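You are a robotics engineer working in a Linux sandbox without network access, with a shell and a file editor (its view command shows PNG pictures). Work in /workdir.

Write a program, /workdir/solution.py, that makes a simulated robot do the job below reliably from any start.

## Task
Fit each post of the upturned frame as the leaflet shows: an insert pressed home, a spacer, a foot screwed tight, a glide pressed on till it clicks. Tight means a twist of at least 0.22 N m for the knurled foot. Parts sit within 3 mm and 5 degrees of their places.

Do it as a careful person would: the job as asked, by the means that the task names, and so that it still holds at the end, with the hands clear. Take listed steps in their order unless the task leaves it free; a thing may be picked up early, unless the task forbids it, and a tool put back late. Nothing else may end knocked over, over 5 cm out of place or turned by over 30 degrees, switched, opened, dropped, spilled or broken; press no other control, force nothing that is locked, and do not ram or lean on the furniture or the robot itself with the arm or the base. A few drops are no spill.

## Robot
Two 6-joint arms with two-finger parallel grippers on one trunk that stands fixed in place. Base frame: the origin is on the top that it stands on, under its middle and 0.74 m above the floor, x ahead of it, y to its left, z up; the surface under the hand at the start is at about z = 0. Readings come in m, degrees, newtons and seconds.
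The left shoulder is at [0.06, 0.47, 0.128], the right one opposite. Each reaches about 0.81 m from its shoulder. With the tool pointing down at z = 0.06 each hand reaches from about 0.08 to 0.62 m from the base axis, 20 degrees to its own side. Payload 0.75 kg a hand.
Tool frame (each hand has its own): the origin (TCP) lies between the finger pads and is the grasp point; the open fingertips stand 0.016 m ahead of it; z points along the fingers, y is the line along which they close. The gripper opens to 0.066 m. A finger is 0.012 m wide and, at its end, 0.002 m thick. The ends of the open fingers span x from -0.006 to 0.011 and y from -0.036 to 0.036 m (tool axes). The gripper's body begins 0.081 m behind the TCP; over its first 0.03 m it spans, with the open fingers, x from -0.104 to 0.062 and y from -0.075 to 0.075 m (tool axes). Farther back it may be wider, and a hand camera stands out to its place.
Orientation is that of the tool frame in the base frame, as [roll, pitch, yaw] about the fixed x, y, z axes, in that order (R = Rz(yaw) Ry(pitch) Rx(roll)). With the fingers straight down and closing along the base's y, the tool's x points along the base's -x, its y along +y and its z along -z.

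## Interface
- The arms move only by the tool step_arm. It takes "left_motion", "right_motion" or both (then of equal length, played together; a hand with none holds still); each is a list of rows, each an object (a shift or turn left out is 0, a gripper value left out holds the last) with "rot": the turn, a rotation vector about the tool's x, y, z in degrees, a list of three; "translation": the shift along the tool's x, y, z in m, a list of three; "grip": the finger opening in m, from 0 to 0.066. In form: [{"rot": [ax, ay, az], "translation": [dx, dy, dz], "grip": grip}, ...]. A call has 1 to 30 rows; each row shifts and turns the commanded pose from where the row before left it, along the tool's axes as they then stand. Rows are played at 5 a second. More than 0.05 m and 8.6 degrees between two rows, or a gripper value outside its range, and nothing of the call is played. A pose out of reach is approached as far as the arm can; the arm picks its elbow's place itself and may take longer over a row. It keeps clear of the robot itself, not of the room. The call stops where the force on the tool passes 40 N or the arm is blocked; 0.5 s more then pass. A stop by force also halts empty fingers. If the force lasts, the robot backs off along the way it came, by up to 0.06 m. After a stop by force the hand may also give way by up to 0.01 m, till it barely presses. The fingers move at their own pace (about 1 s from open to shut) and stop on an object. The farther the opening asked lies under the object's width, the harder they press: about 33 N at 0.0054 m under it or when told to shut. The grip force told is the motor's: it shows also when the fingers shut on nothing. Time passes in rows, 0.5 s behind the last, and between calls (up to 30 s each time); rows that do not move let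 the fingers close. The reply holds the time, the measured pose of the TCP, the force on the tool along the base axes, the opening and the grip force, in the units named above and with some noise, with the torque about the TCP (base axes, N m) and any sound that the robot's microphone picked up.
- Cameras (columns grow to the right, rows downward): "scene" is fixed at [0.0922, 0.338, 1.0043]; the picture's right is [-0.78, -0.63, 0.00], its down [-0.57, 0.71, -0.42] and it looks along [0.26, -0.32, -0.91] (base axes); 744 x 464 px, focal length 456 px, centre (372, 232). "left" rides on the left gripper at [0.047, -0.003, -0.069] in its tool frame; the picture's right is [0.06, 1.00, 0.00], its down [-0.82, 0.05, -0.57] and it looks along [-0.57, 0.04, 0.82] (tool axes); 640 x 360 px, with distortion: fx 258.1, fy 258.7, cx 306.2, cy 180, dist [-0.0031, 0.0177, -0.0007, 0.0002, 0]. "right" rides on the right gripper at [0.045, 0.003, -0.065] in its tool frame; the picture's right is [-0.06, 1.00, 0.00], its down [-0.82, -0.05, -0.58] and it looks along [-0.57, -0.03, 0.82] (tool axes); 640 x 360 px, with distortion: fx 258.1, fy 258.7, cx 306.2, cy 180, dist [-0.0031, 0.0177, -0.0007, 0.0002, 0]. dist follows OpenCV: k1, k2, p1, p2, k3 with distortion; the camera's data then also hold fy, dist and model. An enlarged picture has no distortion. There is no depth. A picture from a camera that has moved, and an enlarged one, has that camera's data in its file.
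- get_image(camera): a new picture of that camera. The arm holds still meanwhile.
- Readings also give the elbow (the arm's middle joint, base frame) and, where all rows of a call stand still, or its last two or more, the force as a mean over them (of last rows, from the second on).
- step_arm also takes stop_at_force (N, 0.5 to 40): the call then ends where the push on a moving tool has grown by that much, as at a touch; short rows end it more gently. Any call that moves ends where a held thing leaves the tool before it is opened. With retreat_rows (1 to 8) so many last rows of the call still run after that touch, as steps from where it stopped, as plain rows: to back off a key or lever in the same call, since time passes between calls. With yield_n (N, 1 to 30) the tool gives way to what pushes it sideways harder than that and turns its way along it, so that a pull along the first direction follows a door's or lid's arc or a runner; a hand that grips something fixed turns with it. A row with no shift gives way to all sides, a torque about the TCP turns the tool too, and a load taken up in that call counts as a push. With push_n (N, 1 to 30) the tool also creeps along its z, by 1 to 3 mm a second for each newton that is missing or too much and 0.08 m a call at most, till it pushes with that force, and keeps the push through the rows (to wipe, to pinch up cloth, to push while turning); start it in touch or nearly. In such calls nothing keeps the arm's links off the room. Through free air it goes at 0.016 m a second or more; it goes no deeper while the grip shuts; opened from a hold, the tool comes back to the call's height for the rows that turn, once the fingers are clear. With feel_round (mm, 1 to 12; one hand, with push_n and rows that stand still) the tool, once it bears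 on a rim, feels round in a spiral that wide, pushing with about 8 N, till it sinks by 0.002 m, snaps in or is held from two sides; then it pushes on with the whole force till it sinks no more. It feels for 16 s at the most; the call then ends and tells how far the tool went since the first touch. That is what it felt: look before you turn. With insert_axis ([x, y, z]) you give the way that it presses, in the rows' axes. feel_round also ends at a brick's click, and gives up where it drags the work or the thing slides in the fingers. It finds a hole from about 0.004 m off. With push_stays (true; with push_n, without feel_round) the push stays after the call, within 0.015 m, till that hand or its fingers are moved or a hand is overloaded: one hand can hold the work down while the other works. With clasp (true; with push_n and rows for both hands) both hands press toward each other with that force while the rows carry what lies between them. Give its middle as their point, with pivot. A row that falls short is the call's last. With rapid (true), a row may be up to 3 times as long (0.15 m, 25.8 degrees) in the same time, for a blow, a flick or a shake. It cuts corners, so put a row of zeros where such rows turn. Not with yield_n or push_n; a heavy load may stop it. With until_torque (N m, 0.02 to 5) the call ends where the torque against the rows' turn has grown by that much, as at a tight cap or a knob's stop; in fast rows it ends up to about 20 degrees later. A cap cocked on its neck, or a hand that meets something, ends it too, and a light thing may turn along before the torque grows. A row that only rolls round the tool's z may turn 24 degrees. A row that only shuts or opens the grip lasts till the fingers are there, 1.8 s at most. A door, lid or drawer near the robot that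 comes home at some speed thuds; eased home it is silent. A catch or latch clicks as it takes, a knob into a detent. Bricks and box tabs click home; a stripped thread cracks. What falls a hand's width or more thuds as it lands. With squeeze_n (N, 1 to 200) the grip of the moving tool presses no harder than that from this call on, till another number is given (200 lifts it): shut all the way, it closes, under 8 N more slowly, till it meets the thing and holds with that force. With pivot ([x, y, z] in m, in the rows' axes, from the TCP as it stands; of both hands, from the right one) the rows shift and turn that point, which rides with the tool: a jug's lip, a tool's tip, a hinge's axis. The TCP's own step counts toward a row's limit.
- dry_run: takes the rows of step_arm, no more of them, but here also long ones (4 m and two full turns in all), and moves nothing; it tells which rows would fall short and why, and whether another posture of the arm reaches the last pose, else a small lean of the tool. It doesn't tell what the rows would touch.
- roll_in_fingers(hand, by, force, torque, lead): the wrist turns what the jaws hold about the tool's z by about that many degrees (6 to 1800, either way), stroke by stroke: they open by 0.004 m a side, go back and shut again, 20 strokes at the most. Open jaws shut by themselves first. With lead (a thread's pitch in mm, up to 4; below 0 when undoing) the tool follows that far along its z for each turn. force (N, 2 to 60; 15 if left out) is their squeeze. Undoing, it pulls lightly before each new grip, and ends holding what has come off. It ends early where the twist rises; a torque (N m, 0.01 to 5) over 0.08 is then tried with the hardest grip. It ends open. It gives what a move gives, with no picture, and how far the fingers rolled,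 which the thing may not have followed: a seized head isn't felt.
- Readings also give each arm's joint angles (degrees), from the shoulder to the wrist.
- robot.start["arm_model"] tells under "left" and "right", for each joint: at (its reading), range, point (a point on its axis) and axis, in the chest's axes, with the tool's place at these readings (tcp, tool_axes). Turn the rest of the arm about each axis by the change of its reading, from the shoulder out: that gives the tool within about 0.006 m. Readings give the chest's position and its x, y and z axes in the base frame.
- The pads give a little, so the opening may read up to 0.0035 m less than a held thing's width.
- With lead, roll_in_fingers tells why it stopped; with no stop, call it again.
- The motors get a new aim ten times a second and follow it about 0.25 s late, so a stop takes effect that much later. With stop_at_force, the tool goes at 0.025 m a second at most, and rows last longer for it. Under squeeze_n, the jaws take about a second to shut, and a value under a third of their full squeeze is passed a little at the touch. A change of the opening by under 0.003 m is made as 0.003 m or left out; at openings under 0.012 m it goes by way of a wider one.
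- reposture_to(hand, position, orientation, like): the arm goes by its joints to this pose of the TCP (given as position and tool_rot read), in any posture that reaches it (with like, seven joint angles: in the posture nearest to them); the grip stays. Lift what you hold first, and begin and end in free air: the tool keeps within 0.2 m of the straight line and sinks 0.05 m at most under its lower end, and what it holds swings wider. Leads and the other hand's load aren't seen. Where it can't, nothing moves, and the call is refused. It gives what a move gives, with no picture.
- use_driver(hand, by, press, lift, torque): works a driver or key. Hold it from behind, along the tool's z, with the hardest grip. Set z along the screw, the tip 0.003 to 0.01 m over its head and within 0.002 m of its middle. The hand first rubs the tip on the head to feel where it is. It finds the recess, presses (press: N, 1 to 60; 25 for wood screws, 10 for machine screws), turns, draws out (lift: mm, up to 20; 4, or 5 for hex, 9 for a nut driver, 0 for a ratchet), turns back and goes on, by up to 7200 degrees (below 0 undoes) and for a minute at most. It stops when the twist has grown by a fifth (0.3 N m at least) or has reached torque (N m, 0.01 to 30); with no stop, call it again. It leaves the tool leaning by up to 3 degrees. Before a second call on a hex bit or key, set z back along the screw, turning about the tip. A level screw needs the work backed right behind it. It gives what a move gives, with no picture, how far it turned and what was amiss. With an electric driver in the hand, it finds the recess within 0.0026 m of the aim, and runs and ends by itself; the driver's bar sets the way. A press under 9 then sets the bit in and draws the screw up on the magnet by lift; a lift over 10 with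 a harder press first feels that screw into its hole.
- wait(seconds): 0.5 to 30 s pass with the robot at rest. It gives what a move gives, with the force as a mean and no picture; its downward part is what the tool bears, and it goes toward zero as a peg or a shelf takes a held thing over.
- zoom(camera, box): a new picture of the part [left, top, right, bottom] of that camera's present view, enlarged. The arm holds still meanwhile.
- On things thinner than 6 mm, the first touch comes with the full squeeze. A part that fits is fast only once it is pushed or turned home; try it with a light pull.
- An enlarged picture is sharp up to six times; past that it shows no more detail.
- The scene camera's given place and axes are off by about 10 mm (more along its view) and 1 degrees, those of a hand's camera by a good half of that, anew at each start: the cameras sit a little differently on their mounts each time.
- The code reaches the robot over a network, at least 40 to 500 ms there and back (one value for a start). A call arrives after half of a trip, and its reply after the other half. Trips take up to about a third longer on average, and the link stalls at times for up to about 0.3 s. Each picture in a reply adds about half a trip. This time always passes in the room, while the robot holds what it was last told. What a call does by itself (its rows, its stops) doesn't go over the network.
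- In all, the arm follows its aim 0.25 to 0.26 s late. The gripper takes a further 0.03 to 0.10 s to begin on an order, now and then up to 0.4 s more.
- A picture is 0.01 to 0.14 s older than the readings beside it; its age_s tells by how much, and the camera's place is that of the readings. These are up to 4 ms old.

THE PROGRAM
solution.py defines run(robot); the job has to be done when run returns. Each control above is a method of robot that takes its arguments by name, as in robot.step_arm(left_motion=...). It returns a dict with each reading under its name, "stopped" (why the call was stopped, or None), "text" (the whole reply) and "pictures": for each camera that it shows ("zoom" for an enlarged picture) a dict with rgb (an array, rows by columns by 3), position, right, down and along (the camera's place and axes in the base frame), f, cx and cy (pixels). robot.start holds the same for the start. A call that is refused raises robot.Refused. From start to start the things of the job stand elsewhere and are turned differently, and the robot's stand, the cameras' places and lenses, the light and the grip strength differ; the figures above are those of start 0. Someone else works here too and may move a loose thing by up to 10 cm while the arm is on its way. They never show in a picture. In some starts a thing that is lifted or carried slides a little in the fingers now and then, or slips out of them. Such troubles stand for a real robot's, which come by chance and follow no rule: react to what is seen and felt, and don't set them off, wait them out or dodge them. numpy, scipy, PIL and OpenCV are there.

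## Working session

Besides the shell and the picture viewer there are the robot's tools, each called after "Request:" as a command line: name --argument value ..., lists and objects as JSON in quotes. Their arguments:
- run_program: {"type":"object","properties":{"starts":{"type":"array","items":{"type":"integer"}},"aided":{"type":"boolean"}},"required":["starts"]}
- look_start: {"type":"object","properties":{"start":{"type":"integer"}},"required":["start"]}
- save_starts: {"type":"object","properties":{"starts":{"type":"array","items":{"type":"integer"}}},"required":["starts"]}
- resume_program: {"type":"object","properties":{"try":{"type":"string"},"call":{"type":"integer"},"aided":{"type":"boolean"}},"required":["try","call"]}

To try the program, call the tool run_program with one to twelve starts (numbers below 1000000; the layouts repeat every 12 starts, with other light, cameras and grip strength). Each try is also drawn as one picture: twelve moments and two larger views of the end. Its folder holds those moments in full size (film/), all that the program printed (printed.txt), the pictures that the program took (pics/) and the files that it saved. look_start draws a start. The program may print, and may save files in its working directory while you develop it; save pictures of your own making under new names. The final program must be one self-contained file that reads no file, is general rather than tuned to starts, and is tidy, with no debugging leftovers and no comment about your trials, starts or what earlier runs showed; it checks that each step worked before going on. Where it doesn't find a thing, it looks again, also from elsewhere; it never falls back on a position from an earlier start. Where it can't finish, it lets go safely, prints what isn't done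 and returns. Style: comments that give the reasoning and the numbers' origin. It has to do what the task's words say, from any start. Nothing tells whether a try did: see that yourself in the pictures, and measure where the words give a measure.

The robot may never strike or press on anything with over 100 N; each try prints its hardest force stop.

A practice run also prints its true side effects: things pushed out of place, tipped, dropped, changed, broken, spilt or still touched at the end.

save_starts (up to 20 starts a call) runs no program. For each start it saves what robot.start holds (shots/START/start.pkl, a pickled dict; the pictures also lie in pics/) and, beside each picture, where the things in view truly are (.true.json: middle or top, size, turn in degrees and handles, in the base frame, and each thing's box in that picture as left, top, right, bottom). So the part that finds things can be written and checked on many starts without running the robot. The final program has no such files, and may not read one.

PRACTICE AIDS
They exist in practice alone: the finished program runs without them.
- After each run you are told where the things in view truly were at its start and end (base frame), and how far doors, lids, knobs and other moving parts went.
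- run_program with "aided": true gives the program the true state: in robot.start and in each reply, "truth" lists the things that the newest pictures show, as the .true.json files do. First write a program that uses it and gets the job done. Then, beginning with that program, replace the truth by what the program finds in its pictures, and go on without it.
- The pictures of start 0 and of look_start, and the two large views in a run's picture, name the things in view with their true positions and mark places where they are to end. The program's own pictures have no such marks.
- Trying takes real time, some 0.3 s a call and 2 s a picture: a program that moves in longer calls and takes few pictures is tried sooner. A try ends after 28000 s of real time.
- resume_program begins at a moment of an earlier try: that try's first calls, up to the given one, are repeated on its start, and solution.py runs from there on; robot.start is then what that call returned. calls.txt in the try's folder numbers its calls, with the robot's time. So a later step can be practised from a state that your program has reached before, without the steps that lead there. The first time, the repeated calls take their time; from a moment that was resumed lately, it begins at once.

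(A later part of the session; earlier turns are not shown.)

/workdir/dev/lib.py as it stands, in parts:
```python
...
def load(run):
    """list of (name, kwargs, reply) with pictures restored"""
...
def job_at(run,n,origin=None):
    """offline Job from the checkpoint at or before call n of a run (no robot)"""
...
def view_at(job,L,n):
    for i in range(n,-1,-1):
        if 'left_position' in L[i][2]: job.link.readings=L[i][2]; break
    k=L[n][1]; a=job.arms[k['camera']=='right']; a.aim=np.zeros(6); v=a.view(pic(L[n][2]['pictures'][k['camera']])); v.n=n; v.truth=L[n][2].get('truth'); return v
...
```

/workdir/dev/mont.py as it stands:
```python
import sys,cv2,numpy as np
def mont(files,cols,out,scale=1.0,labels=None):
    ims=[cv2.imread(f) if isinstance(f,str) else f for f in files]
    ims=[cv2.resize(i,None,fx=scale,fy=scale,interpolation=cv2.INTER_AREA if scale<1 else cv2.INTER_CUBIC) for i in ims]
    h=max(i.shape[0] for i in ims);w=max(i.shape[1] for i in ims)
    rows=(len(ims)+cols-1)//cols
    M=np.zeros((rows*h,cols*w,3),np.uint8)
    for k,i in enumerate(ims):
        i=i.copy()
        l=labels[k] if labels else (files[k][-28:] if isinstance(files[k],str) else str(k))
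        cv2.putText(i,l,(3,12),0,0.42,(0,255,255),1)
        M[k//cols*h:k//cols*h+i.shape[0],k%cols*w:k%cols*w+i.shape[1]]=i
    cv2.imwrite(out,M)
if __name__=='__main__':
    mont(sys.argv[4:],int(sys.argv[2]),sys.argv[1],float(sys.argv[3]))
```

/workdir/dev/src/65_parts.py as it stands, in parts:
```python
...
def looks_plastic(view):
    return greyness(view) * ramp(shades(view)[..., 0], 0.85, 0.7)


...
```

```bash
cd /workdir; grep -h "  top" runs/020_start*/out.txt | cut -c1-200 | awk '{print}' | sort -k3,3 -s | grep insert
```

```text
  top 97 insert (np.float64(0.26), np.float32(0.78), [-0.0, -0.0, 1.2, 0.0]) (np.float64(0.9), np.float32(0.79), [0.7, -1.4, 0.4, 2.0]) [('i', [410, 40, 116], 0)]
  top 116 insert (np.float64(0.43), np.float32(0.78), [0.0, -0.1, -0.4, 0.0]) (np.float64(0.77), np.float32(0.78), [0.0, -0.8, 0.1, 2.7]) [('i', [410, 40, 115], 0)]
  top 143 insert (np.float64(0.82), np.float32(0.78), [0.0, 0.1, 2.1, 0.0]) (np.float64(0.84), np.float32(0.79), [0.3, 0.2, 1.6, 2.7]) [('i', [260, 290, 116], 0)]
  top 158 insert (np.float64(0.81), np.float32(0.78), [0.0, 0.1, 1.0, 0.0]) (np.float64(0.82), np.float32(0.79), [0.3, 0.4, 0.2, 1.4]) [('i', [260, 290, 115], 0)]
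  top 187 insert (np.float64(0.84), np.float32(0.81), [-0.1, -0.0, 0.9, 0.0]) (np.float64(0.81), np.float32(0.81), [-0.3, -0.2, 0.6, 1.5]) [('i', [260, 40, 116], 0)]
  top 202 insert (np.float64(0.81), np.float32(0.8), [-0.0, -0.0, -0.4, 0.0]) (np.float64(0.8), np.float32(0.8), [-0.0, -0.1, -0.3, 1.6]) [('i', [260, 40, 115], 0)]
  top 233 insert (np.float64(0.62), np.float32(0.78), [-0.0, 0.2, 1.2, 0.0]) (np.float64(0.81), np.float32(0.77), [-0.0, 0.6, 2.3, 9.3]) [('i', [410, 290, 116], 0)]
  top 250 insert (np.float64(0.71), np.float32(0.78), [0.0, 0.1, 0.5, 0.0]) (np.float64(0.79), np.float32(0.79), [0.3, 0.6, -0.4, 2.7]) [('i', [410, 290, 115], 0)]
  top 105 insert (np.float64(0.86), np.float32(0.78), [0.1, -0.0, 1.2, 0.0]) (np.float64(0.86), np.float32(0.78), [0.2, -0.1, 1.0, 0.3]) [('i', [297, 213, 116], 0)]
  top 120 insert (np.float64(0.86), np.float32(0.78), [0.2, -0.0, 0.5, 0.0]) (np.float64(0.86), np.float32(0.78), [0.4, -0.1, 0.2, 0.5]) [('i', [297, 213, 115], 0)]
  top 154 insert (np.float64(0.9), np.float32(0.76), [0.2, 0.0, 0.8, 0.0]) (np.float64(0.91), np.float32(0.76), [0.4, 0.1, 0.6, 0.5]) [('i', [184, -55, 116], 0)]
  top 169 insert (np.float64(0.9), np.float32(0.76), [0.1, 0.1, -0.3, 0.1]) (np.float64(0.9), np.float32(0.76), [0.3, 0.1, -0.5, 1.7]) [('i', [184, -55, 115], 0)]
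  top 202 insert (np.float64(0.87), np.float32(0.78), [0.1, 0.0, 1.6, 0.0]) (np.float64(0.88), np.float32(0.78), [0.2, 0.0, 1.7, 0.5]) [('i', [149, 192, 116], 0)]
  top 217 insert (np.float64(0.86), np.float32(0.78), [0.1, 0.0, 0.5, 0.0]) (np.float64(0.86), np.float32(0.78), [0.1, 0.0, 0.7, 0.2]) [('i', [149, 192, 115], 0)]
  top 252 insert (np.float64(0.9), np.float32(0.76), [0.0, 0.0, 0.5, 0.0]) (np.float64(0.9), np.float32(0.76), [0.1, 0.1, 0.3, 0.8]) [('i', [332, -34, 116], 0)]
  top 269 insert (np.float64(0.9), np.float32(0.77), [0.2, 0.0, -0.2, 0.0]) (np.float64(0.93), np.float32(0.77), [0.5, 0.2, -0.7, 1.7]) [('i', [333, -34, 115], 0)]
  top 96 insert (np.float64(0.7), np.float32(0.53), [0.1, -0.0, 1.2, 0.0]) (np.float64(0.8), np.float32(0.54), [0.2, -0.2, 1.2, 1.5]) [('i', [481, -30, 116], 0)]
  top 128 insert (np.float64(0.93), np.float32(0.73), [0.2, -0.0, 1.3, 0.1]) (np.float64(0.93), np.float32(0.73), [0.3, -0.0, 1.3, 2.0]) [('i', [331, -23, 116], 0)]
  top 145 insert (np.float64(0.9), np.float32(0.74), [0.2, -0.0, -0.2, 0.1]) (np.float64(0.91), np.float32(0.74), [0.3, 0.0, -0.2, 2.1]) [('i', [331, -24, 115], 0)]
  top 175 insert (np.float64(0.82), np.float32(0.77), [0.0, -0.0, 2.1, 0.0]) (np.float64(0.81), np.float32(0.78), [0.2, 0.1, 1.7, 1.9]) [('i', [342, 226, 116], 0)]
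  top 190 insert (np.float64(0.82), np.float32(0.78), [0.1, 0.1, 1.2, 0.0]) (np.float64(0.82), np.float32(0.79), [0.3, 0.2, 0.5, 0.5]) [('i', [342, 226, 115], 0)]
  top 218 insert (np.float64(0.82), np.float32(0.79), [0.1, 0.0, 1.9, 0.0]) (np.float64(0.81), np.float32(0.8), [0.5, 0.2, 0.8, 2.2]) [('i', [492, 220, 116], 0)]
  top 234 insert (np.float64(0.8), np.float32(0.8), [0.1, 0.1, 0.5, 0.0]) (np.float64(0.8), np.float32(0.8), [0.4, 0.3, -0.6, 1.8]) [('i', [492, 220, 115], 0)]
  top 117 insert (np.float64(0.85), np.float32(0.77), [-0.0, 0.3, 0.5, 0.1]) (np.float64(0.88), np.float32(0.77), [-0.1, 0.5, 0.9, 0.5]) [('i', [93, 137, 116], 0)]
  top 131 insert (np.float64(0.86), np.float32(0.78), [-0.0, 0.3, -0.6, 0.1]) (np.float64(0.88), np.float32(0.78), [0.0, 0.5, -0.1, 0.8]) [('i', [93, 137, 115], 0)]
  top 166 insert (np.float64(0.79), np.float32(0.76), [0.1, -0.1, 1.3, 0.0]) (np.float64(0.86), np.float32(0.77), [0.4, -0.1, 0.9, 3.2]) [('i', [336, 78, 116], 0)]
  top 182 insert (np.float64(0.83), np.float32(0.75), [0.1, -0.1, 0.3, 0.0]) (np.float64(0.88), np.float32(0.76), [0.4, -0.3, -0.4, 1.6]) [('i', [336, 78, 115], 0)]
  top 212 insert (np.float64(0.77), np.float32(0.77), [0.3, 0.1, 0.7, 0.1]) (np.float64(0.84), np.float32(0.77), [0.6, 0.1, 1.2, 0.1]) [('i', [128, 283, 116], 0)]
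  top 228 insert (np.float64(0.82), np.float32(0.77), [0.2, -0.0, -0.1, 0.1]) (np.float64(0.82), np.float32(0.77), [0.4, -0.1, -0.1, 0.1]) [('i', [128, 283, 115], 0)]
  top 258 insert (np.float64(0.77), np.float32(0.77), [0.1, 0.1, 1.8, 0.0]) (np.float64(0.82), np.float32(0.78), [0.6, 0.2, 1.1, 3.2]) [('i', [372, 224, 116], 0)]
  top 273 insert (np.float64(0.77), np.float32(0.76), [0.1, 0.0, 0.3, 0.0]) (np.float64(0.79), np.float32(0.78), [0.5, 0.1, -0.5, 2.2]) [('i', [371, 224, 115], 0)]
  top 111 insert (np.float64(0.72), np.float32(0.6), [0.1, -0.0, 0.4, 0.0]) (np.float64(0.7), np.float32(0.6), [0.3, -0.6, 1.2, 1.3]) [('i', [418, -2, 116], 0)]
  top 125 insert (np.float64(0.71), np.float32(0.59), [0.1, -0.0, -0.6, 0.0]) (np.float64(0.74), np.float32(0.58), [0.3, -0.5, 0.1, 1.5]) [('i', [418, -2, 115], 0)]
  top 155 insert (np.float64(0.87), np.float32(0.79), [-0.0, -0.0, 1.4, 0.1]) (np.float64(0.87), np.float32(0.79), [-0.0, -0.1, 1.3, 2.0]) [('i', [266, 247, 116], 0)]
  top 172 insert (np.float64(0.84), np.float32(0.79), [-0.2, -0.0, 0.2, 0.0]) (np.float64(0.84), np.float32(0.8), [-0.3, -0.1, -0.1, 0.6]) [('i', [266, 247, 115], 0)]
  top 200 insert (np.float64(0.8), np.float32(0.8), [-0.0, 0.1, 1.4, 0.0]) (np.float64(0.8), np.float32(0.79), [-0.1, 0.2, 1.7, 1.4]) [('i', [416, 248, 116], 0)]
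  top 215 insert (np.float64(0.82), np.float32(0.8), [0.0, 0.1, 0.5, 0.0]) (np.float64(0.82), np.float32(0.8), [0.1, 0.1, 0.4, 1.7]) [('i', [416, 248, 115], 0)]
  top 248 insert (np.float64(0.92), np.float32(0.76), [-0.1, 0.0, 0.6, 0.0]) (np.float64(0.94), np.float32(0.77), [-0.3, 0.2, 0.0, 1.2]) [('i', [268, -3, 116], 0)]
  top 265 insert (np.float64(0.86), np.float32(0.75), [-0.2, 0.0, 0.1, 0.1]) (np.float64(0.91), np.float32(0.76), [-0.5, 0.3, -0.6, 0.4]) [('i', [268, -3, 115], 0)]
  top 93 insert (np.float64(0.68), np.float32(0.76), [0.1, 0.0, 2.8, 0.0]) (np.float64(0.82), np.float32(0.77), [0.7, 0.4, 0.8, 0.7]) [('i', [260, 290, 116], 0)]
  top 108 insert (np.float64(0.71), np.float32(0.77), [0.1, 0.0, 1.0, 0.0]) (np.float64(0.82), np.float32(0.78), [0.5, 0.2, 0.0, 1.4]) [('i', [260, 290, 115], 0)]
  top 151 insert (np.float64(0.86), np.float32(0.8), [0.0, -0.1, 0.5, 0.0]) (np.float64(0.88), np.float32(0.79), [0.0, -0.1, 0.6, 1.6]) [('i', [260, 40, 116], 0)]
  top 167 insert (np.float64(0.86), np.float32(0.78), [0.1, 0.1, 0.2, 0.0]) (np.float64(0.86), np.float32(0.78), [0.2, 0.1, -0.1, 1.6]) [('i', [260, 40, 115], 0)]
  top 196 insert (np.float64(0.82), np.float32(0.77), [0.1, -0.1, 1.4, 0.0]) (np.float64(0.8), np.float32(0.77), [0.4, -0.2, 1.1, 2.4]) [('i', [410, 290, 116], 0)]
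  top 210 insert (np.float64(0.88), np.float32(0.76), [0.1, -0.2, 0.1, 0.0]) (np.float64(0.9), np.float32(0.76), [0.4, -0.4, -0.6, 1.6]) [('i', [410, 290, 115], 0)]
  top 251 insert (np.float64(0.9), np.float32(0.77), [0.0, 0.0, 0.6, 0.1]) (np.float64(0.91), np.float32(0.77), [-0.1, 0.1, 1.0, 2.4]) [('i', [410, 40, 116], 0)]
  top 267 insert (np.float64(0.92), np.float32(0.77), [0.0, 0.1, -0.4, 0.1]) (np.float64(0.91), np.float32(0.77), [-0.0, 0.2, -0.0, 2.3]) [('i', [410, 40, 115], 0)]
```

```bash
cd /workdir; cat > /tmp/w/t2.py <<'E'
exec(open('/workdir/dev/lib.py').read())
ims=[]
for run,n in [('020_start2',96),('020_start8',111),('020_start2',128)]:
    job=job_at(run,n); L=load(run); v=view_at(job,L,n)
    im=v.rgb[:,:,::-1].copy(); m=(looks_plastic(v)*255).astype(np.uint8)
    ims.append(np.hstack([im,cv2.cvtColor(m,cv2.COLOR_GRAY2BGR)]))
cv2.imwrite('/tmp/w/a.png',np.vstack(ims))
E
python /tmp/w/t2.py; sed -n 1,110p dev/src/30_view.py
```

```text
# ---------------------------------------------------------------------------
# Pictures
# ---------------------------------------------------------------------------

def camera_pose(picture):
    axes = np.array([picture["right"], picture["down"], picture["along"]]).T
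    return pose(Rotation.from_matrix(axes).as_matrix(), picture["position"])


def sample(image, pixels):
    """The image's values at pixel positions of any array shape."""
    flat = np.clip(pixels, -1e4, 1e4).astype(np.float32).reshape(-1, 2)
    # cv2.remap wants a map of moderate width and height.
    padded = np.resize(flat, (len(flat) // 256 + 1, 256, 2))
    values = cv2.remap(image, padded, None, cv2.INTER_LINEAR, borderMode=cv2.BORDER_REPLICATE)
    values = values.reshape(-1, *image.shape[2:])[:len(flat)]
    return values.reshape(pixels.shape[:-1] + image.shape[2:])


DARK_LEVEL = 25     # grey levels; keeps the grain in black areas from counting as edges
FAINT_EDGE = 0.07   # the smallest relative step over two pixels that stands out from the grain


class View:
    """A picture with its camera, and the maps that things are looked for in."""

    def __init__(self, picture):
        self.rgb = np.asarray(picture["rgb"])
        self.pose = camera_pose(picture)
        self.focal = np.array([picture["f"], picture.get("fy", picture["f"])], float)
        # The given centre counts from the picture's corner, arrays from the first pixel's middle.
        self.centre = np.array([picture["cx"], picture["cy"]]) - 0.5
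        self.distortion = np.array(picture.get("dist", np.zeros(5)), float)
        self.size = np.array(self.rgb.shape[1::-1])
        self.hidden = np.zeros(self.rgb.shape[:2], np.uint8)

    @property
    @functools.lru_cache(maxsize=6)
    def channels(self):
        """Brightness, redness and yellowness.

        Steps in them are later divided by the brightness around, so that shade and exposure
        matter little; colour counts more, since a shadow's edge has none.
        """
        red, green, blue = np.moveaxis(cv2.GaussianBlur(self.rgb.astype(np.float32), (0, 0), 0.7), 2, 0)
        return np.dstack([(red + green + blue) / 3, red - green, (red + green) / 2 - blue])

    @property
    def eye(self):
        return self.pose[:3, 3]

    def project(self, points):
        points = place(inverse(self.pose), points)
        flat = points[..., :2] / np.maximum(points[..., 2:], 1e-3)
        x, y = flat[..., 0], flat[..., 1]
        k1, k2, p1, p2, k3 = self.distortion
        r2 = np.minimum(x * x + y * y, 4.0)
        radial = 1 + r2 * (k1 + r2 * (k2 + r2 * k3))
        bent = np.stack([x * radial + 2 * p1 * x * y + p2 * (r2 + 2 * x * x),
                         y * radial + 2 * p2 * x * y + p1 * (r2 + 2 * y * y)], axis=-1)
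        return bent * self.focal + self.centre

    def rays(self, pixels):
        flat = ((np.asarray(pixels, float) - self.centre) / self.focal).reshape(-1, 1, 2)
        flat = cv2.undistortPoints(flat, np.eye(3), self.distortion)[:, 0]
        return np.c_[flat, np.ones(len(flat))] @ self.pose[:3, :3].T

    def on_level(self, pixels, height):
        """Where the pixels' rays meet a level plane."""
        rays = self.rays(pixels)
        return self.eye + rays * (height - self.eye[2]) / np.minimum(rays[:, 2:], -1e-3)

    def shows(self, points, blockers=()):
        """Which points lie in the picture, behind neither the fingers nor a blocker."""
        pixels = self.project(points)
        seen = np.all((pixels > 2) & (pixels < self.size - 3), axis=-1)
        seen &= sample(self.hidden, pixels) == 0
        for thing in blockers:
            back = inverse(thing.pose)
            eye = place(back, self.eye)
            seen[seen] = thing.shape.entry(eye, place(back, points[seen]) - eye) > 1
        return seen

    def silhouette(self, things):
        """A mask of the fingers and of where things lie in the picture."""
        mask = self.hidden.copy()
        for thing in things:
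            for solid in thing.shape.solids:
                corners = place(thing.pose @ solid.at, np.vstack([solid.ring(end, 4 * MM)[0] for end in solid.ends]))
                pixels = self.project(corners[place(inverse(self.pose), corners)[:, 2] > 20 * MM])
                if len(pixels):
                    cv2.fillConvexPoly(mask, cv2.convexHull(pixels.round().astype(np.int32)), 255)
        return cv2.dilate(mask, np.ones((5, 5)))

    @functools.lru_cache(maxsize=3)
    def edge_field(self):
        """Per pixel the direction across the edge there, as a doubled angle of length up to 1."""
        level = cv2.GaussianBlur(self.channels[..., 0], (0, 0), 1.5)[..., None] + DARK_LEVEL
        dx = cv2.Sobel(self.channels, cv2.CV_32F, 1, 0, scale=0.25) / level
        dy = cv2.Sobel(self.channels, cv2.CV_32F, 0, 1, scale=0.25) / level
        field = np.dstack([(dx * dx - dy * dy).sum(axis=2), (2 * dx * dy).sum(axis=2)])
        field /= (dx * dx + dy * dy).sum(axis=2)[..., None] + (2 * FAINT_EDGE) ** 2
        field[self.hidden > 0] = 0
        return cv2.GaussianBlur(field, (0, 0), 1.0)


class Thing:
    """A shape at a pose."""
```

View /tmp/w/a.png

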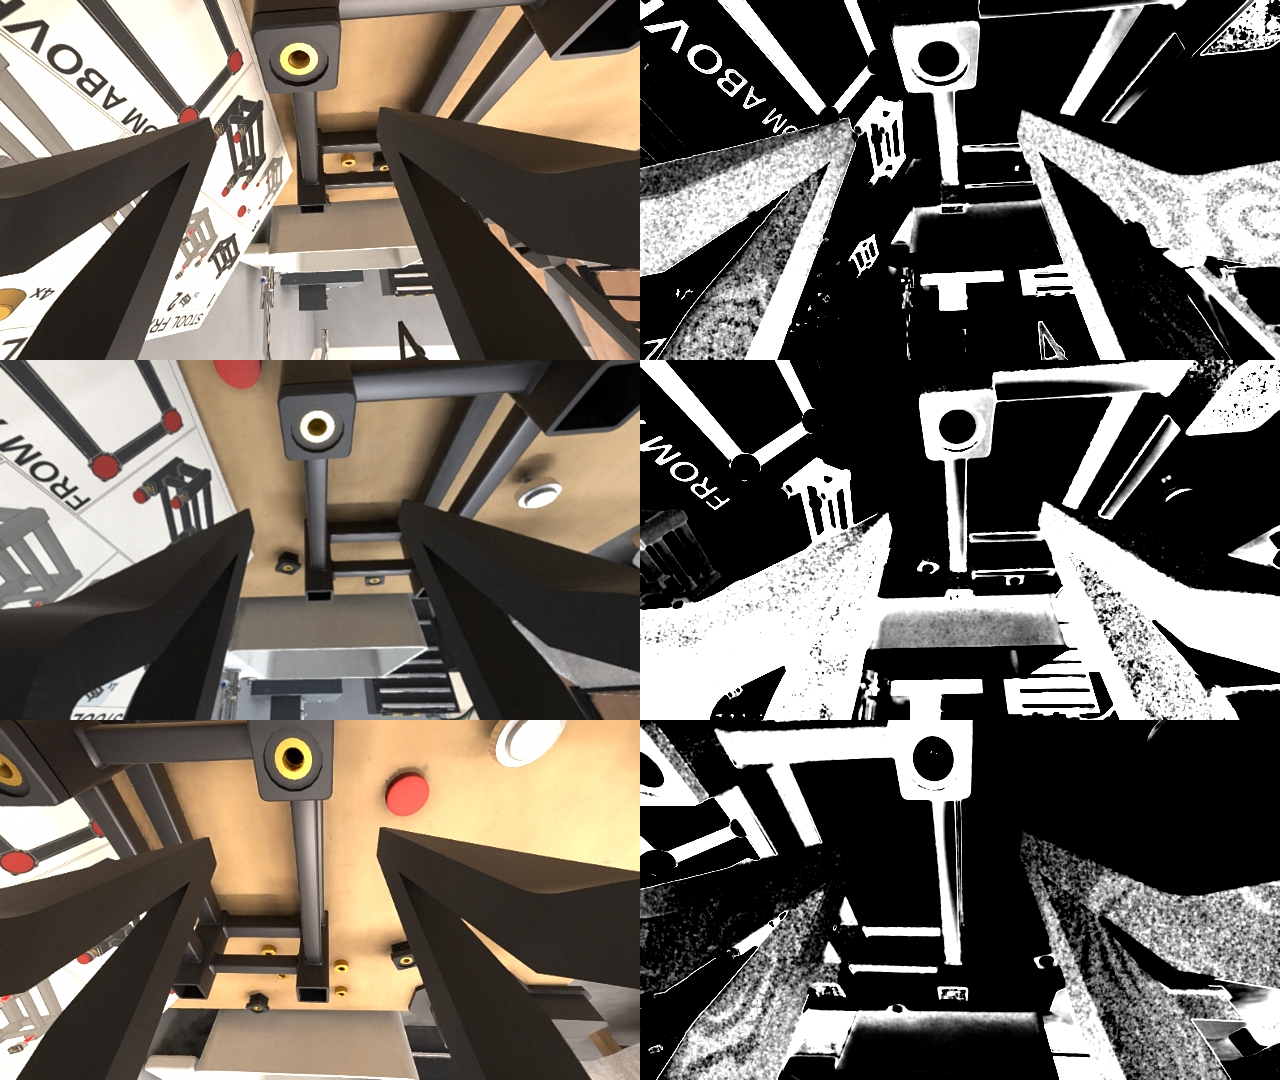

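```bash
cd /workdir; for k in spacer foot glide; do grep "  top" runs/020_start*/out.txt | grep $k | sed -e 's/np.float[0-9]*//g; s/runs.020_start//; s/.out.txt: *top//; s/[(),]//g' | sed -e "s/\['i' \[[-0-9 ]*\] [0-9]*//; s/\['s' \[[-0-9 ]*\] [0-9]* 'i'/ 'i'/" | cut -c1-150 | awk '{print}' | head -30; done
```

```text
10 277 spacer 0.68 0.85 [-0.1 -0.0 -0.2 0.0] 0.83 0.85 [-0.7 0.0 1.2 2.5]  'i' [410 40 115] 0]
10 313 spacer 0.57 0.88 [-0.1 0.0 1.0 0.0] 0.81 0.89 [-0.6 -1.2 -1.7 7.1]  'i' [260 290 115] 0]
10 351 spacer 0.66 0.88 [0.0 -0.0 1.2 0.0] 0.86 0.88 [1.3 -0.1 -1.5 5.7]  'i' [410 290 115] 0]
10 381 spacer 0.69 0.85 [0.0 0.0 1.5 0.0] 0.86 0.85 [1.3 0.1 -1.2 3.3]  'i' [260 40 115] 0]
11 307 spacer 0.54 0.88 [0.0 -0.1 2.7 0.0] 0.86 0.91 [0.0 -1.3 -0.3 3.8]  'i' [297 213 115] 0]
11 383 spacer 0.64 0.86 [-0.1 0.0 -2.1 0.1] 0.89 0.86 [-0.3 0.3 -2.4 6.2]  'i' [184 -55 115] 0]
11 432 spacer 0.26 0.86 [-0.0 -0.1 2.6 0.0] 0.86 0.88 [0.9 -0.9 0.2 5.8]  'i' [149 192 115] 0]
11 472 spacer 0.48 0.83 [0.1 0.0 4.2 0.1] 0.98 0.85 [0.8 1.8 -0.8 5.4]  'i' [333 -34 115] 0]
2 398 spacer 0.58 0.73 [0.1 -0.1 1.4 0.1] 0.84 0.76 [2.1 1.7 -3.1 14.9]  'i' [331 -24 115] 0]
2 423 spacer 0.61 0.87 [0.0 0.0 -2.7 0.0] 0.84 0.83 [-1.5 1.5 3.1 9.8]  'i' [331 -24 115] 0]
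2 455 spacer 0.5 0.88 [0.0 -0.0 4.0 0.0] 0.89 0.9 [1.7 -0.2 -0.4 3.6]  'i' [342 226 115] 0]
2 483 spacer 0.43 0.86 [0.0 -0.0 2.3 0.0] 0.87 0.88 [1.1 -0.7 -0.1 4.6]  'i' [492 220 115] 0]
3 310 spacer 0.75 0.91 [-0.0 -0.0 -1.2 0.0] 0.85 0.91 [-0.3 0.3 -0.4 4.2]  'i' [128 283 115] 0]
3 348 spacer 0.38 0.88 [-0.1 -0.0 2.1 0.0] 0.92 0.92 [-0.5 -1.2 0.4 4.8]  'i' [93 137 115] 0]
3 380 spacer 0.54 0.91 [-0.0 0.1 0.9 0.0] 0.86 0.9 [0.9 0.5 -0.4 4.7]  'i' [371 224 115] 0]
3 537 spacer 0.75 0.87 [0.0 0.0 1.7 0.0] 0.83 0.86 [0.6 0.7 -0.5 6.1]  'i' [336 78 115] 0]
8 321 spacer 0.66 0.89 [0.0 -0.0 0.3 0.0] 0.86 0.9 [0.6 -1.0 -2.3 9.3]  'i' [266 247 115] 0]
8 352 spacer 0.81 0.88 [-0.0 -0.1 -1.5 0.0] 0.9 0.88 [-0.3 -0.2 -0.7 2.8]  'i' [416 248 115] 0]
8 396 spacer 0.81 0.87 [0.1 -0.0 -1.9 0.1] 0.99 0.86 [0.2 0.6 -2.1 6.6]  'i' [268 -3 115] 0]
8 448 spacer 0.79 0.84 [-0.0 0.0 1.0 0.0] 0.81 0.83 [-0.3 -0.2 1.4 0.9]  'i' [418 -2 115] 0]
9 317 spacer 0.7 0.87 [0.0 0.1 -1.0 0.0] 0.85 0.87 [-0.0 0.4 0.4 2.1]  'i' [260 40 115] 0]
9 350 spacer 0.63 0.86 [0.0 -0.0 3.0 0.0] 0.86 0.87 [0.7 1.0 -0.6 1.0]  'i' [260 290 115] 0]
9 398 spacer 0.89 0.87 [0.1 -0.0 -0.3 0.0] 0.9 0.87 [0.3 -0.2 -0.7 2.8]  'i' [410 290 115] 0]
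9 434 spacer 0.8 0.87 [0.0 -0.0 1.5 0.0] 0.85 0.83 [-0.7 0.4 3.1 4.6]  'i' [410 40 115] 0]
10 413 foot 0.79 0.9 [-0.1 -0.0 5.2 0.0] 0.87 0.89 [-0.5 0.3 6.1 0.8]  'i' [410 40 115] 0 'f' [410 40 146] 0]
10 417 foot 0.85 0.9 [-0.1 -0.0 5.6 0.0] 0.84 0.9 [-0.3 0.3 6.2 0.6]  'i' [410 40 115] 0 'f' [410 40 146] 0]
10 425 foot 0.85 0.89 [-0.0 0.0 5.5 0.0] 0.88 0.89 [-0.3 0.2 6.0 0.3]  'i' [410 40 115] 0 'f' [410 40 146] 0]
10 429 foot 0.83 0.9 [-0.0 -0.0 5.9 0.0] 0.82 0.9 [-0.1 0.1 6.1 0.4]  'i' [410 40 115] 0 'f' [410 40 146] 0]
10 507 foot 0.79 0.9 [-0.0 -0.0 -0.0 0.0] 0.8 0.9 [-0.1 0.1 0.2 0.4]  'i' [409 39 115] 0 'f' [409 39 140] 0]
10 554 foot 0.49 0.97 [0.0 -0.2 7.8 0.1] 0.89 0.99 [0.6 -0.9 6.0 0.4] ['s' [259 40 132] 0 'f' [259 40 146] 0 'i' [259 40 115] 0]
10 558 foot 0.8 0.98 [0.1 0.0 5.9 0.2] 0.8 0.98 [0.1 0.0 5.7 0.8] ['s' [259 40 132] 0 'f' [259 40 146] 0 'i' [259 40 115] 0]
10 629 foot 0.86 0.99 [0.1 0.1 -0.6 0.1] 0.86 0.99 [0.1 0.3 -0.4 0.3] ['s' [259 40 132] 0 'f' [259 40 140] 0 'i' [259 40 115] 0]
10 658 foot 0.94 0.99 [0.2 0.1 5.1 0.2] 0.96 0.99 [0.4 0.3 5.5 0.1]  'i' [260 290 115] 0 'f' [260 290 146] 0]
10 662 foot 0.91 0.99 [0.0 -0.0 5.4 0.1] 0.9 0.99 [0.0 -0.1 5.2 0.4]  'i' [260 290 115] 0 'f' [260 290 146] 0]
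10 734 foot 0.91 0.98 [0.0 -0.0 -0.5 0.1] 0.92 0.98 [0.0 -0.1 -0.7 0.3]  'i' [260 290 115] 0 'f' [260 290 140] 0]
10 763 foot 0.9 0.98 [0.1 0.0 5.9 0.2] 0.96 0.99 [1.0 -0.1 4.2 2.8] ['s' [410 289 132] 0 'f' [410 289 146] 0 'i' [410 289 115] 0]
10 767 foot 0.87 0.99 [0.1 0.0 5.2 0.1] 0.83 0.99 [0.4 -0.1 4.5 1.2] ['s' [410 289 132] 0 'f' [410 289 146] 0 'i' [410 289 115] 0]
10 841 foot 0.87 0.98 [0.0 -0.0 -1.1 0.0] 0.88 0.98 [0.0 -0.1 -1.1 0.1] ['s' [409 289 132] 0 'f' [410 290 140] 0 'i' [410 290 115] 0]
11 502 foot 0.88 0.98 [0.2 -0.0 6.9 0.2] 0.88 0.98 [0.4 -0.1 6.4 0.5]  'f' [149 192 146] 0]
11 506 foot 0.84 0.99 [0.2 0.2 6.3 0.3] 0.89 0.99 [0.4 0.5 6.7 0.5]  'f' [149 192 146] 0]
11 580 foot 0.63 0.99 [0.3 0.1 -0.5 0.3] 0.85 0.99 [0.9 0.2 -0.2 1.6]  'f' [149 192 140] 0]
11 612 foot 0.74 0.99 [0.2 0.0 6.3 0.2] 0.87 1.0 [0.7 -0.3 5.0 0.8]  'i' [297 213 115] 0 'f' [297 213 146] 0]
11 616 foot 0.58 0.98 [0.2 0.0 6.7 0.2] 0.79 0.99 [0.7 -0.2 5.4 0.6]  'i' [297 213 115] 0 'f' [297 213 146] 0]
11 685 foot 0.74 0.99 [0.2 0.0 0.3 0.2] 0.85 0.99 [0.7 -0.1 -0.7 0.5]  'i' [297 214 115] 0 'f' [297 214 140] 0]
11 720 foot 0.89 0.99 [-0.0 0.1 6.3 0.1] 0.94 1.0 [0.1 0.4 5.5 0.8] ['s' [184 -55 132] 0 'f' [185 -55 146] 0 'i' [184 -55 115] 0]
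11 724 foot 0.89 0.98 [0.1 0.0 6.3 0.1] 0.89 0.99 [0.2 0.1 6.0 0.4] ['s' [184 -55 132] 0 'f' [185 -55 146] 0 'i' [184 -55 115] 0]
11 789 foot 0.86 0.99 [0.0 -0.1 -0.3 0.2] 0.87 0.98 [-0.0 -0.3 0.2 0.5] ['s' [185 -55 132] 0 'f' [184 -55 140] 0 'i' [184 -55 115] 0]
11 836 foot 0.93 0.95 [0.1 -0.1 5.3 0.1] 0.93 0.95 [0.2 -0.2 5.4 0.3]  'i' [333 -34 115] 0 'f' [333 -34 146] 0]
11 840 foot 0.87 0.93 [0.2 -0.1 5.6 0.2] 0.88 0.93 [0.3 -0.2 5.5 0.1]  'i' [333 -34 115] 0 'f' [333 -34 146] 0]
11 914 foot 0.93 0.94 [0.2 -0.1 -0.4 0.2] 0.95 0.94 [0.3 -0.1 -0.6 0.2]  'i' [332 -34 115] 0 'f' [332 -34 140] 0]
2 516 foot 0.98 0.97 [-0.1 0.0 5.3 0.1] 0.98 0.97 [-0.1 -0.0 5.4 0.4] ['s' [332 -23 132] 0 'f' [331 -24 146] 0 'i' [331 -24 115] 0]
2 520 foot 0.93 0.92 [-0.1 -0.0 5.4 0.1] 0.93 0.91 [-0.1 -0.0 5.6 0.2] ['s' [332 -23 132] 0 'f' [331 -24 146] 0 'i' [331 -24 115] 0]
2 588 foot 0.94 0.92 [0.1 0.0 -0.6 0.1] 0.95 0.93 [0.1 0.0 -0.7 0.1] ['s' [331 -23 132] 0 'f' [331 -24 140] 0 'i' [331 -24 115] 0]
2 632 foot 0.87 1.0 [-0.1 -0.1 5.8 0.1] 0.95 1.0 [0.2 -0.5 5.2 1.8]  'i' [342 226 115] 0 'f' [342 226 146] 0]
10 873 glide 0.97 1.0 [-0.1 -0.1 1.6 0.0] 0.97 1.0 [-0.3 -0.0 1.9 0.9]  'i' [409 40 115] 0 'g' [409 39 162] 0 'f' [409 40 140] 0]
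10 889 glide 0.97 1.0 [-0.0 0.1 -0.1 0.0] 0.97 1.0 [-0.3 0.4 0.7 1.1]  'i' [409 40 115] 0 'g' [409 40 160] 0 'f' [409 40 140] 0]
10 920 glide 0.97 1.0 [-0.0 0.1 1.9 0.1] 0.97 1.0 [-0.0 0.1 2.2 0.8]  'i' [260 290 115] 0 'f' [260 290 140] 0 'g' [259 290 162] 0]
10 935 glide 0.94 1.0 [0.0 0.1 0.4 0.1] 0.96 1.0 [0.1 0.3 1.0 0.4]  'i' [260 290 115] 0 'f' [260 290 140] 0 'g' [260 290 160] 0]
10 964 glide 0.97 0.99 [0.1 -0.1 2.6 0.0] 0.98 1.0 [0.3 -0.2 2.1 1.9] ['s' [409 289 132] 0 'f' [410 290 140] 0 'g' [410 289 162] 0 'i' [410 290 115] 0
10 980 glide 0.93 1.0 [-0.1 -0.0 -0.2 0.1] 0.98 0.99 [-0.5 0.0 0.9 2.2] ['s' [409 289 132] 0 'f' [410 290 140] 0 'g' [410 290 160] 0 'i' [410 290 115]
10 1012 glide 0.96 1.0 [0.1 0.1 2.4 0.0] 0.96 1.0 [0.3 0.1 2.2 1.1] ['s' [259 40 132] 0 'f' [259 40 140] 0 'i' [259 40 115] 0]
10 1030 glide 0.7 1.0 [-0.1 0.0 -0.4 0.0] 0.97 1.0 [-0.7 0.5 1.5 0.8] ['s' [259 40 132] 0 'f' [259 40 140] 0 'i' [259 40 115] 0]
11 945 glide 0.97 1.0 [0.0 -0.0 2.2 0.0] 0.95 1.0 [0.3 -0.0 2.0 2.6]  'g' [148 192 162] 0 'f' [148 192 140] 0]
11 961 glide 0.98 1.0 [0.0 -0.1 1.5 0.0] 0.99 1.0 [0.2 -0.3 1.4 1.0]  'g' [148 192 160] 0 'f' [148 192 140] 0]
11 988 glide 0.91 1.0 [0.1 -0.1 2.3 0.0] 0.94 1.0 [0.2 -0.2 2.1 0.5]  'i' [297 213 115] 0 'f' [297 213 140] 0 'g' [297 213 162] 0]
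11 1003 glide 0.98 1.0 [0.1 0.0 1.1 0.0] 0.96 1.0 [0.2 0.1 1.0 0.8]  'i' [297 213 115] 0 'f' [297 213 140] 0 'g' [297 213 160] 0]
11 1036 glide 0.89 0.99 [0.1 -0.1 2.0 0.0] 0.92 1.0 [0.3 -0.1 2.0 2.2]  'i' [332 -34 115] 0 'f' [332 -34 140] 0 'g' [333 -34 162] 0]
11 1054 glide 0.88 1.0 [0.0 -0.0 0.4 0.0] 0.88 1.0 [0.1 -0.0 0.5 2.2]  'i' [332 -34 115] 0 'f' [332 -34 140] 0 'g' [332 -34 160] 0]
11 1083 glide 0.92 1.0 [-0.1 -0.0 1.5 0.0] 0.96 1.0 [-0.2 -0.0 1.6 1.1] ['s' [184 -56 132] 0 'f' [184 -55 140] 0 'i' [184 -55 115] 0]
11 1099 glide 0.73 1.0 [0.0 -0.1 -1.1 0.1] 0.96 1.0 [0.0 -0.8 0.6 0.6] ['s' [184 -56 132] 0 'f' [184 -55 140] 0 'i' [184 -55 115] 0 'g' [184 -55 160] 
2 844 glide 1.0 0.99 [0.0 -0.0 1.9 0.0] 0.98 1.0 [0.2 0.0 2.0 2.0] ['s' [331 -23 132] 0 'g' [331 -24 162] 0 'f' [331 -24 140] 0 'i' [331 -24 115] 0]
2 865 glide 0.97 0.99 [-0.0 0.1 0.6 0.0] 0.98 0.99 [-0.1 0.2 0.8 2.0] ['s' [331 -23 132] 0 'g' [331 -24 160] 0 'f' [331 -24 140] 0 'i' [331 -24 115] 0
2 919 glide 0.97 1.0 [-0.1 0.0 2.1 0.1] 0.98 1.0 [-0.2 -0.0 2.6 0.6]  'i' [341 226 115] 0 'f' [341 226 140] 0]
2 935 glide 0.98 1.0 [-0.1 0.0 0.7 0.1] 1.0 1.0 [-0.3 0.0 1.3 0.3]  'i' [341 226 115] 0 'f' [341 226 140] 0]
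2 962 glide 0.69 0.99 [-0.1 0.0 -0.2 0.0] 0.98 0.99 [-0.8 0.0 1.5 1.0]  'i' [491 220 115] 0 'f' [491 220 140] 0 'g' [491 220 162] 0]
2 979 glide 0.72 0.99 [-0.1 0.0 -0.8 0.0] 0.99 0.99 [-0.6 0.4 0.8 0.4]  'i' [491 220 115] 0 'f' [491 220 140] 0 'g' [491 220 160] 0]
3 978 glide 0.96 1.0 [0.0 -0.1 2.4 0.1] 0.98 0.99 [0.0 -0.2 2.5 1.3]  'i' [334 79 115] 0 'f' [334 79 140] 0 'g' [334 79 161] 0]
3 993 glide 0.96 1.0 [0.0 -0.1 1.1 0.1] 0.99 1.0 [0.1 -0.2 1.3 1.1]  'i' [334 79 115] 0 'f' [334 79 140] 0 'g' [334 79 160] 0]
3 1019 glide 0.77 1.0 [-0.1 0.1 1.3 0.1] 0.93 1.0 [-0.3 0.5 2.1 0.5] ['s' [91 139 132] 0 'g' [91 139 161] 0 'i' [91 139 115] 0 'f' [91 139 140] 0]
3 1035 glide 0.71 1.0 [-0.1 0.0 -0.1 0.1] 0.95 1.0 [-0.7 0.4 1.3 0.4] ['s' [91 139 132] 0 'g' [91 139 160] 0 'i' [91 139 115] 0 'f' [91 139 140] 0]
3 1065 glide 0.95 1.0 [-0.1 -0.0 1.8 0.0] 0.95 1.0 [-0.2 -0.0 2.0 0.8] ['f' [370 225 140] 0 'g' [370 225 161] 0 'i' [370 225 115] 0]
3 1081 glide 0.98 1.0 [-0.1 0.1 0.2 0.1] 0.97 1.0 [-0.4 0.3 0.8 0.6] ['f' [370 225 140] 0 'g' [370 225 160] 0 'i' [370 225 115] 0]
3 1111 glide 0.94 1.0 [-0.0 0.0 1.6 0.0] 0.95 1.0 [-0.0 0.0 1.7 0.6]  'f' [127 285 140] 0 'g' [127 285 161] 0]
3 1127 glide 0.95 1.0 [-0.1 0.1 0.4 0.1] 0.95 1.0 [-0.1 0.2 0.6 0.6]  'f' [127 285 140] 0 'g' [127 285 160] 0]
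```

```bash
cd /workdir; c(){ sed -e 's/np.float[0-9]*//g' | cut -c1-200; }; echo == 3; grep -B3 -A2 -e TROUBLE -e nudge runs/020_start3/out.txt | c; echo == 8; grep -B9 -A3 TROUBLE runs/020_start8/out.txt | c
```

```text
== 3
  top 380 spacer ((0.54), (0.91), [-0.0, 0.1, 0.9, 0.0]) ((0.86), (0.9), [0.9, 0.5, -0.4, 4.7]) [('s', [371, 224, 132], 0), ('i', [371, 224, 115], 0)]
CK 380
 choose [[1000]] [10]
TROUBLE 394 no hand can get at the spacer
 choose [[1000]] [10]
TROUBLE 413 no hand can get at the spacer
 choose [[1000]] [10]
TROUBLE 431 no hand can get at the spacer
 choose [[1000]] [10]
 take 454 spacer left [132. 357.   6.] 180 -5 18 1.89 [ 1.9 -0.1  0.7] 0.8
 nudge 454 -5 [-0. -0.  5.] [34.  6.  0.] 139
    ! 456 None stopped in row 12 (left hand): the force on the tool changed by as much as was asked; the commanded pose now lies on the row's line, as far along as the tool got
TROUBLE 456 the left hand met something 11 mm too early
 choose [[1000]] [10]
 take 474 spacer left [134. 357.   7.] 180 1 18 1.68 [-1.7  0.3 -0.7] 0.1
 nudge 474 1 [-3.  1.  6.] [ 32. -15.   0.] 153
   cdt 2 [-0.3  0.5 -1.3] -0.3
 take 484 spacer left [154. 347.   6.] 180 1 18 1.81 [ 5.2 -3.9 -0. ] 0.2
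== 8
    ! 259 snap None
   press 16 [1.2, 2.3, 21.7] [0.2 0.7 3.3]
  post 265 0.88 474 [-0.2 -0.2  0.6  0.2 -0.1  0.1]
  top 265 insert ((0.86), (0.75), [-0.2, 0.0, 0.1, 0.1]) ((0.91), (0.76), [-0.5, 0.3, -0.6, 0.4]) [('i', [268, -3, 115], 0)]
CK 265
 choose [[32, 24, 29, 18], [36, 29, 33, 22], [36, 29, 34, 23], [32, 25, 29, 18]] [10, 9, 14, 10]
 take 273 spacer left [211. 258.   6.] 20 15 18 1.47 [-0.  -0.6 -1.4] 0.1
   cdt 3 [-0.1  0.6  0.8] 2.5
  gripped 0.0 20.4
TROUBLE 278 the fingers closed to 0 mm, not on the spacer
 choose [[32, 24, 35, 18], [36, 29, 40, 22], [36, 29, 40, 23], [32, 25, 35, 18]] [10, 9, 14, 10]
TROUBLE 287 the spacer is no longer where it was
 choose [[32, 24, 18], [36, 29, 22], [36, 29, 23], [32, 25, 18]] [10, 9, 14, 10]
 take 296 spacer left [250. 309.   6.] 20 17 18 1.57 [ 0.8 -0.7 -1. ] 0.5
   cdt 2 [-0.7 -0.9  0.9] 4.0
--
   press 38 [8.9, 10.5, 30.2] [-4.1 -3.7 -3.5]
    ! 916 None stopped in row 4 (right hand): the force on the tool passed its limit at 40 N (the readings are from after the stop); the commanded pose is now the measured one
   press 0 [-1.7, -2.5, 0.8] [ 0. -0. -0.]
   press 10 [1.7, 1.7, 9.0] [-0.3 -0.7 -0.9]
   press 20 [4.6, 5.6, 16.3] [-0.4 -0.5 -1. ]
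   press 26 [10.1, 11.8, 25.9] [-0.5 -0.5 -1.1]
   press 32 [9.4, 11.2, 30.5] [-0.6 -0.5 -1.1]
  post 926 0.93 275 [ 0.1  0.1 -0.4  0.1 -0.   0.1]
  top 926 glide ((0.94), (0.99), [0.0, -0.0, 1.5, 0.0]) ((0.94), (0.99), [0.0, -0.2, 1.7, 1.2]) [('s', [418, -1, 132], 0), ('i', [419, -1, 115], 0), ('f', [419, -1, 140], 0), ('g', [419, -1, 162], 0)]
TROUBLE 926 the glide does not snap in
  post 933 0.58 101 [-0.2 -1.3  0.3  0.  -0.1  0.4]
  top 933 glide ((0.55), (1.0), [0.0, 0.1, -0.0, 0.1]) ((0.9), (1.0), [-0.7, 1.3, 1.8, 0.6]) [('s', [418, -1, 132], 0), ('i', [419, -1, 115], 0), ('f', [419, -1, 140], 0)]
   cdt 2 [-0.1 -0.1 -1.7] 2.1
   press 10 [4.5, -4.8, 12.6] [-1.3 -0.3  6. ]
    ! 946 snap None
   press 16 [6.9, -6.9, 17.2] [-0.8 -0.3  5.4]
  post 952 0.53 111 [ 0.4  0.1  0.1  0.1 -0.1  0.1]
TROUBLE 952 the frame is not where it was
  post 961 0.27 278 [ 0.2 -0.  -1.8 -0.3  1.  -0.1]
TROUBLE 961 the frame is not where it was
  post 971 0.58 89 [-0.9 -0.5  0.   0.1 -0.1  0.1]
  top 971 glide ((0.56), (1.0), [0.0, 0.1, -0.7, 0.0]) ((0.88), (1.0), [-0.8, 1.0, 1.0, 0.7]) [('s', [418, -1, 132], 0), ('i', [419, -1, 115], 0), ('f', [419, -1, 140], 0)]
CK 971
```

```bash
cd /workdir; c(){ sed -e 's/np.float[0-9]*//g' | cut -c1-170; }; for s in 9 10 11; do echo == $s; grep -B4 -A2 -e TROUBLE runs/020_start$s/out.txt | c; done; for s in 2 3 8 9 10 11; do tail -n1 runs/020_start$s/out.txt; done
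```

```text
== 9
 choose [[14], [11]] [12, 10]
 take 354 spacer left [452. 426.   5.] 0 1 18 1.45 [ 0.4 -0.3 -1. ] 0.6
   cdt 3 [-0.7 -0.7 -1.8] -3.7
  gripped 0.0 18.6
TROUBLE 359 the fingers closed to 0 mm, not on the spacer
 choose [[18], [13]] [12, 10]
TROUBLE 365 the spacer is no longer where it was
 choose [[15], [11]] [12, 10]
 take 375 spacer left [397. 468.   6.] 0 1 18 1.37 [ 1.3  0.3 -2.7] 0.6
== 10
 take 317 spacer left [450. 461.   6.] 0 0 18 1.72 [0.1 0.5 0.2] 0.2
   cdt 4 [ 0.  -0.5 -2.4] -4.7
  gripped 0.0246 30.2
    ! 326 None stopped in row 1 (left hand): the held thing left the tool; the commanded pose is now the measured one
TROUBLE 326 the spacer has slipped out of the fingers
 choose [[20], [19]] [11, 10]
 take 333 spacer left [437. 370.   5.] 0 10 18 1.64 [ 0.5 -0.3  0.6] 0.1
--
  top 413 foot ((0.79), (0.9), [-0.1, -0.0, 5.2, 0.0]) ((0.87), (0.89), [-0.5, 0.3, 6.1, 0.8]) [('s', [410, 39, 132], 0), ('i', [410, 40, 115], 0), ('f', [410, 40, 146], 
  post 417 0.78 46 [-0.  -0.  -0.6  0.   0.1  0.1]
  top 417 foot ((0.85), (0.9), [-0.1, -0.0, 5.6, 0.0]) ((0.84), (0.9), [-0.3, 0.3, 6.2, 0.6]) [('s', [410, 39, 132], 0), ('i', [410, 40, 115], 0), ('f', [410, 40, 146], 0
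 screw left 0 19 19
TROUBLE 418 the left hand was sent where it cannot go
  post 425 0.85 41 [ 0.4  0.  -0.5 -0.   0.   0.2]
  top 425 foot ((0.85), (0.89), [-0.0, 0.0, 5.5, 0.0]) ((0.88), (0.89), [-0.3, 0.2, 6.0, 0.3]) [('s', [410, 39, 132], 0), ('i', [410, 40, 115], 0), ('f', [410, 40, 146], 
== 11
 choose [[22, 10, 10], [27, 12, 12], [27, 14, 17]] [9, 9, 10]
 take 317 spacer left [379.  16.   6.] 20 9 18 1.59 [-0.1 -1.3 -0.8] 0.5
   cdt 3 [ 0.4  1.4 -1.1] -0.3
  gripped 0.0 26.5
TROUBLE 322 the fingers closed to 0 mm, not on the spacer
 choose [[53, 10, 10], [53, 12, 12], [53, 14, 17]] [9, 9, 10]
TROUBLE 335 the spacer is no longer where it was
 choose [[10, 10], [12, 12], [14, 22]] [9, 9, 10]
 take 348 spacer left [363. 337.   5.] 0 0 18 1.68 [ 0.8 -0.9  0.9] 0.0
--
 take 793 foot right [ 492. -172.   29.] 0 1 18 1.75 [ 0.2 -0.3 -2.2] 0.5
   cdt 3 [-0.4 -0.3  0.7] 2.4
  gripped 0.0405 33.3
    ! 800 None stopped in row 3 (right hand): the held thing left the tool; the commanded pose is now the measured one
TROUBLE 800 the foot has slipped out of the fingers
 choose [[17]] [0]
 take 810 foot right [ 518. -185.   19.] 40 7 18 1.31 [-0.4 -0.9 -3.6] 52.9
end 983 2459.3 2491 90 300
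end 1131 2685.4 3026 162 332
end 1137 2574.0 2957 140 277
end 1108 2716.2 2983 121 284
end 1034 2469.1 2830 104 260
end 1103 2554.1 2829 108 284
```

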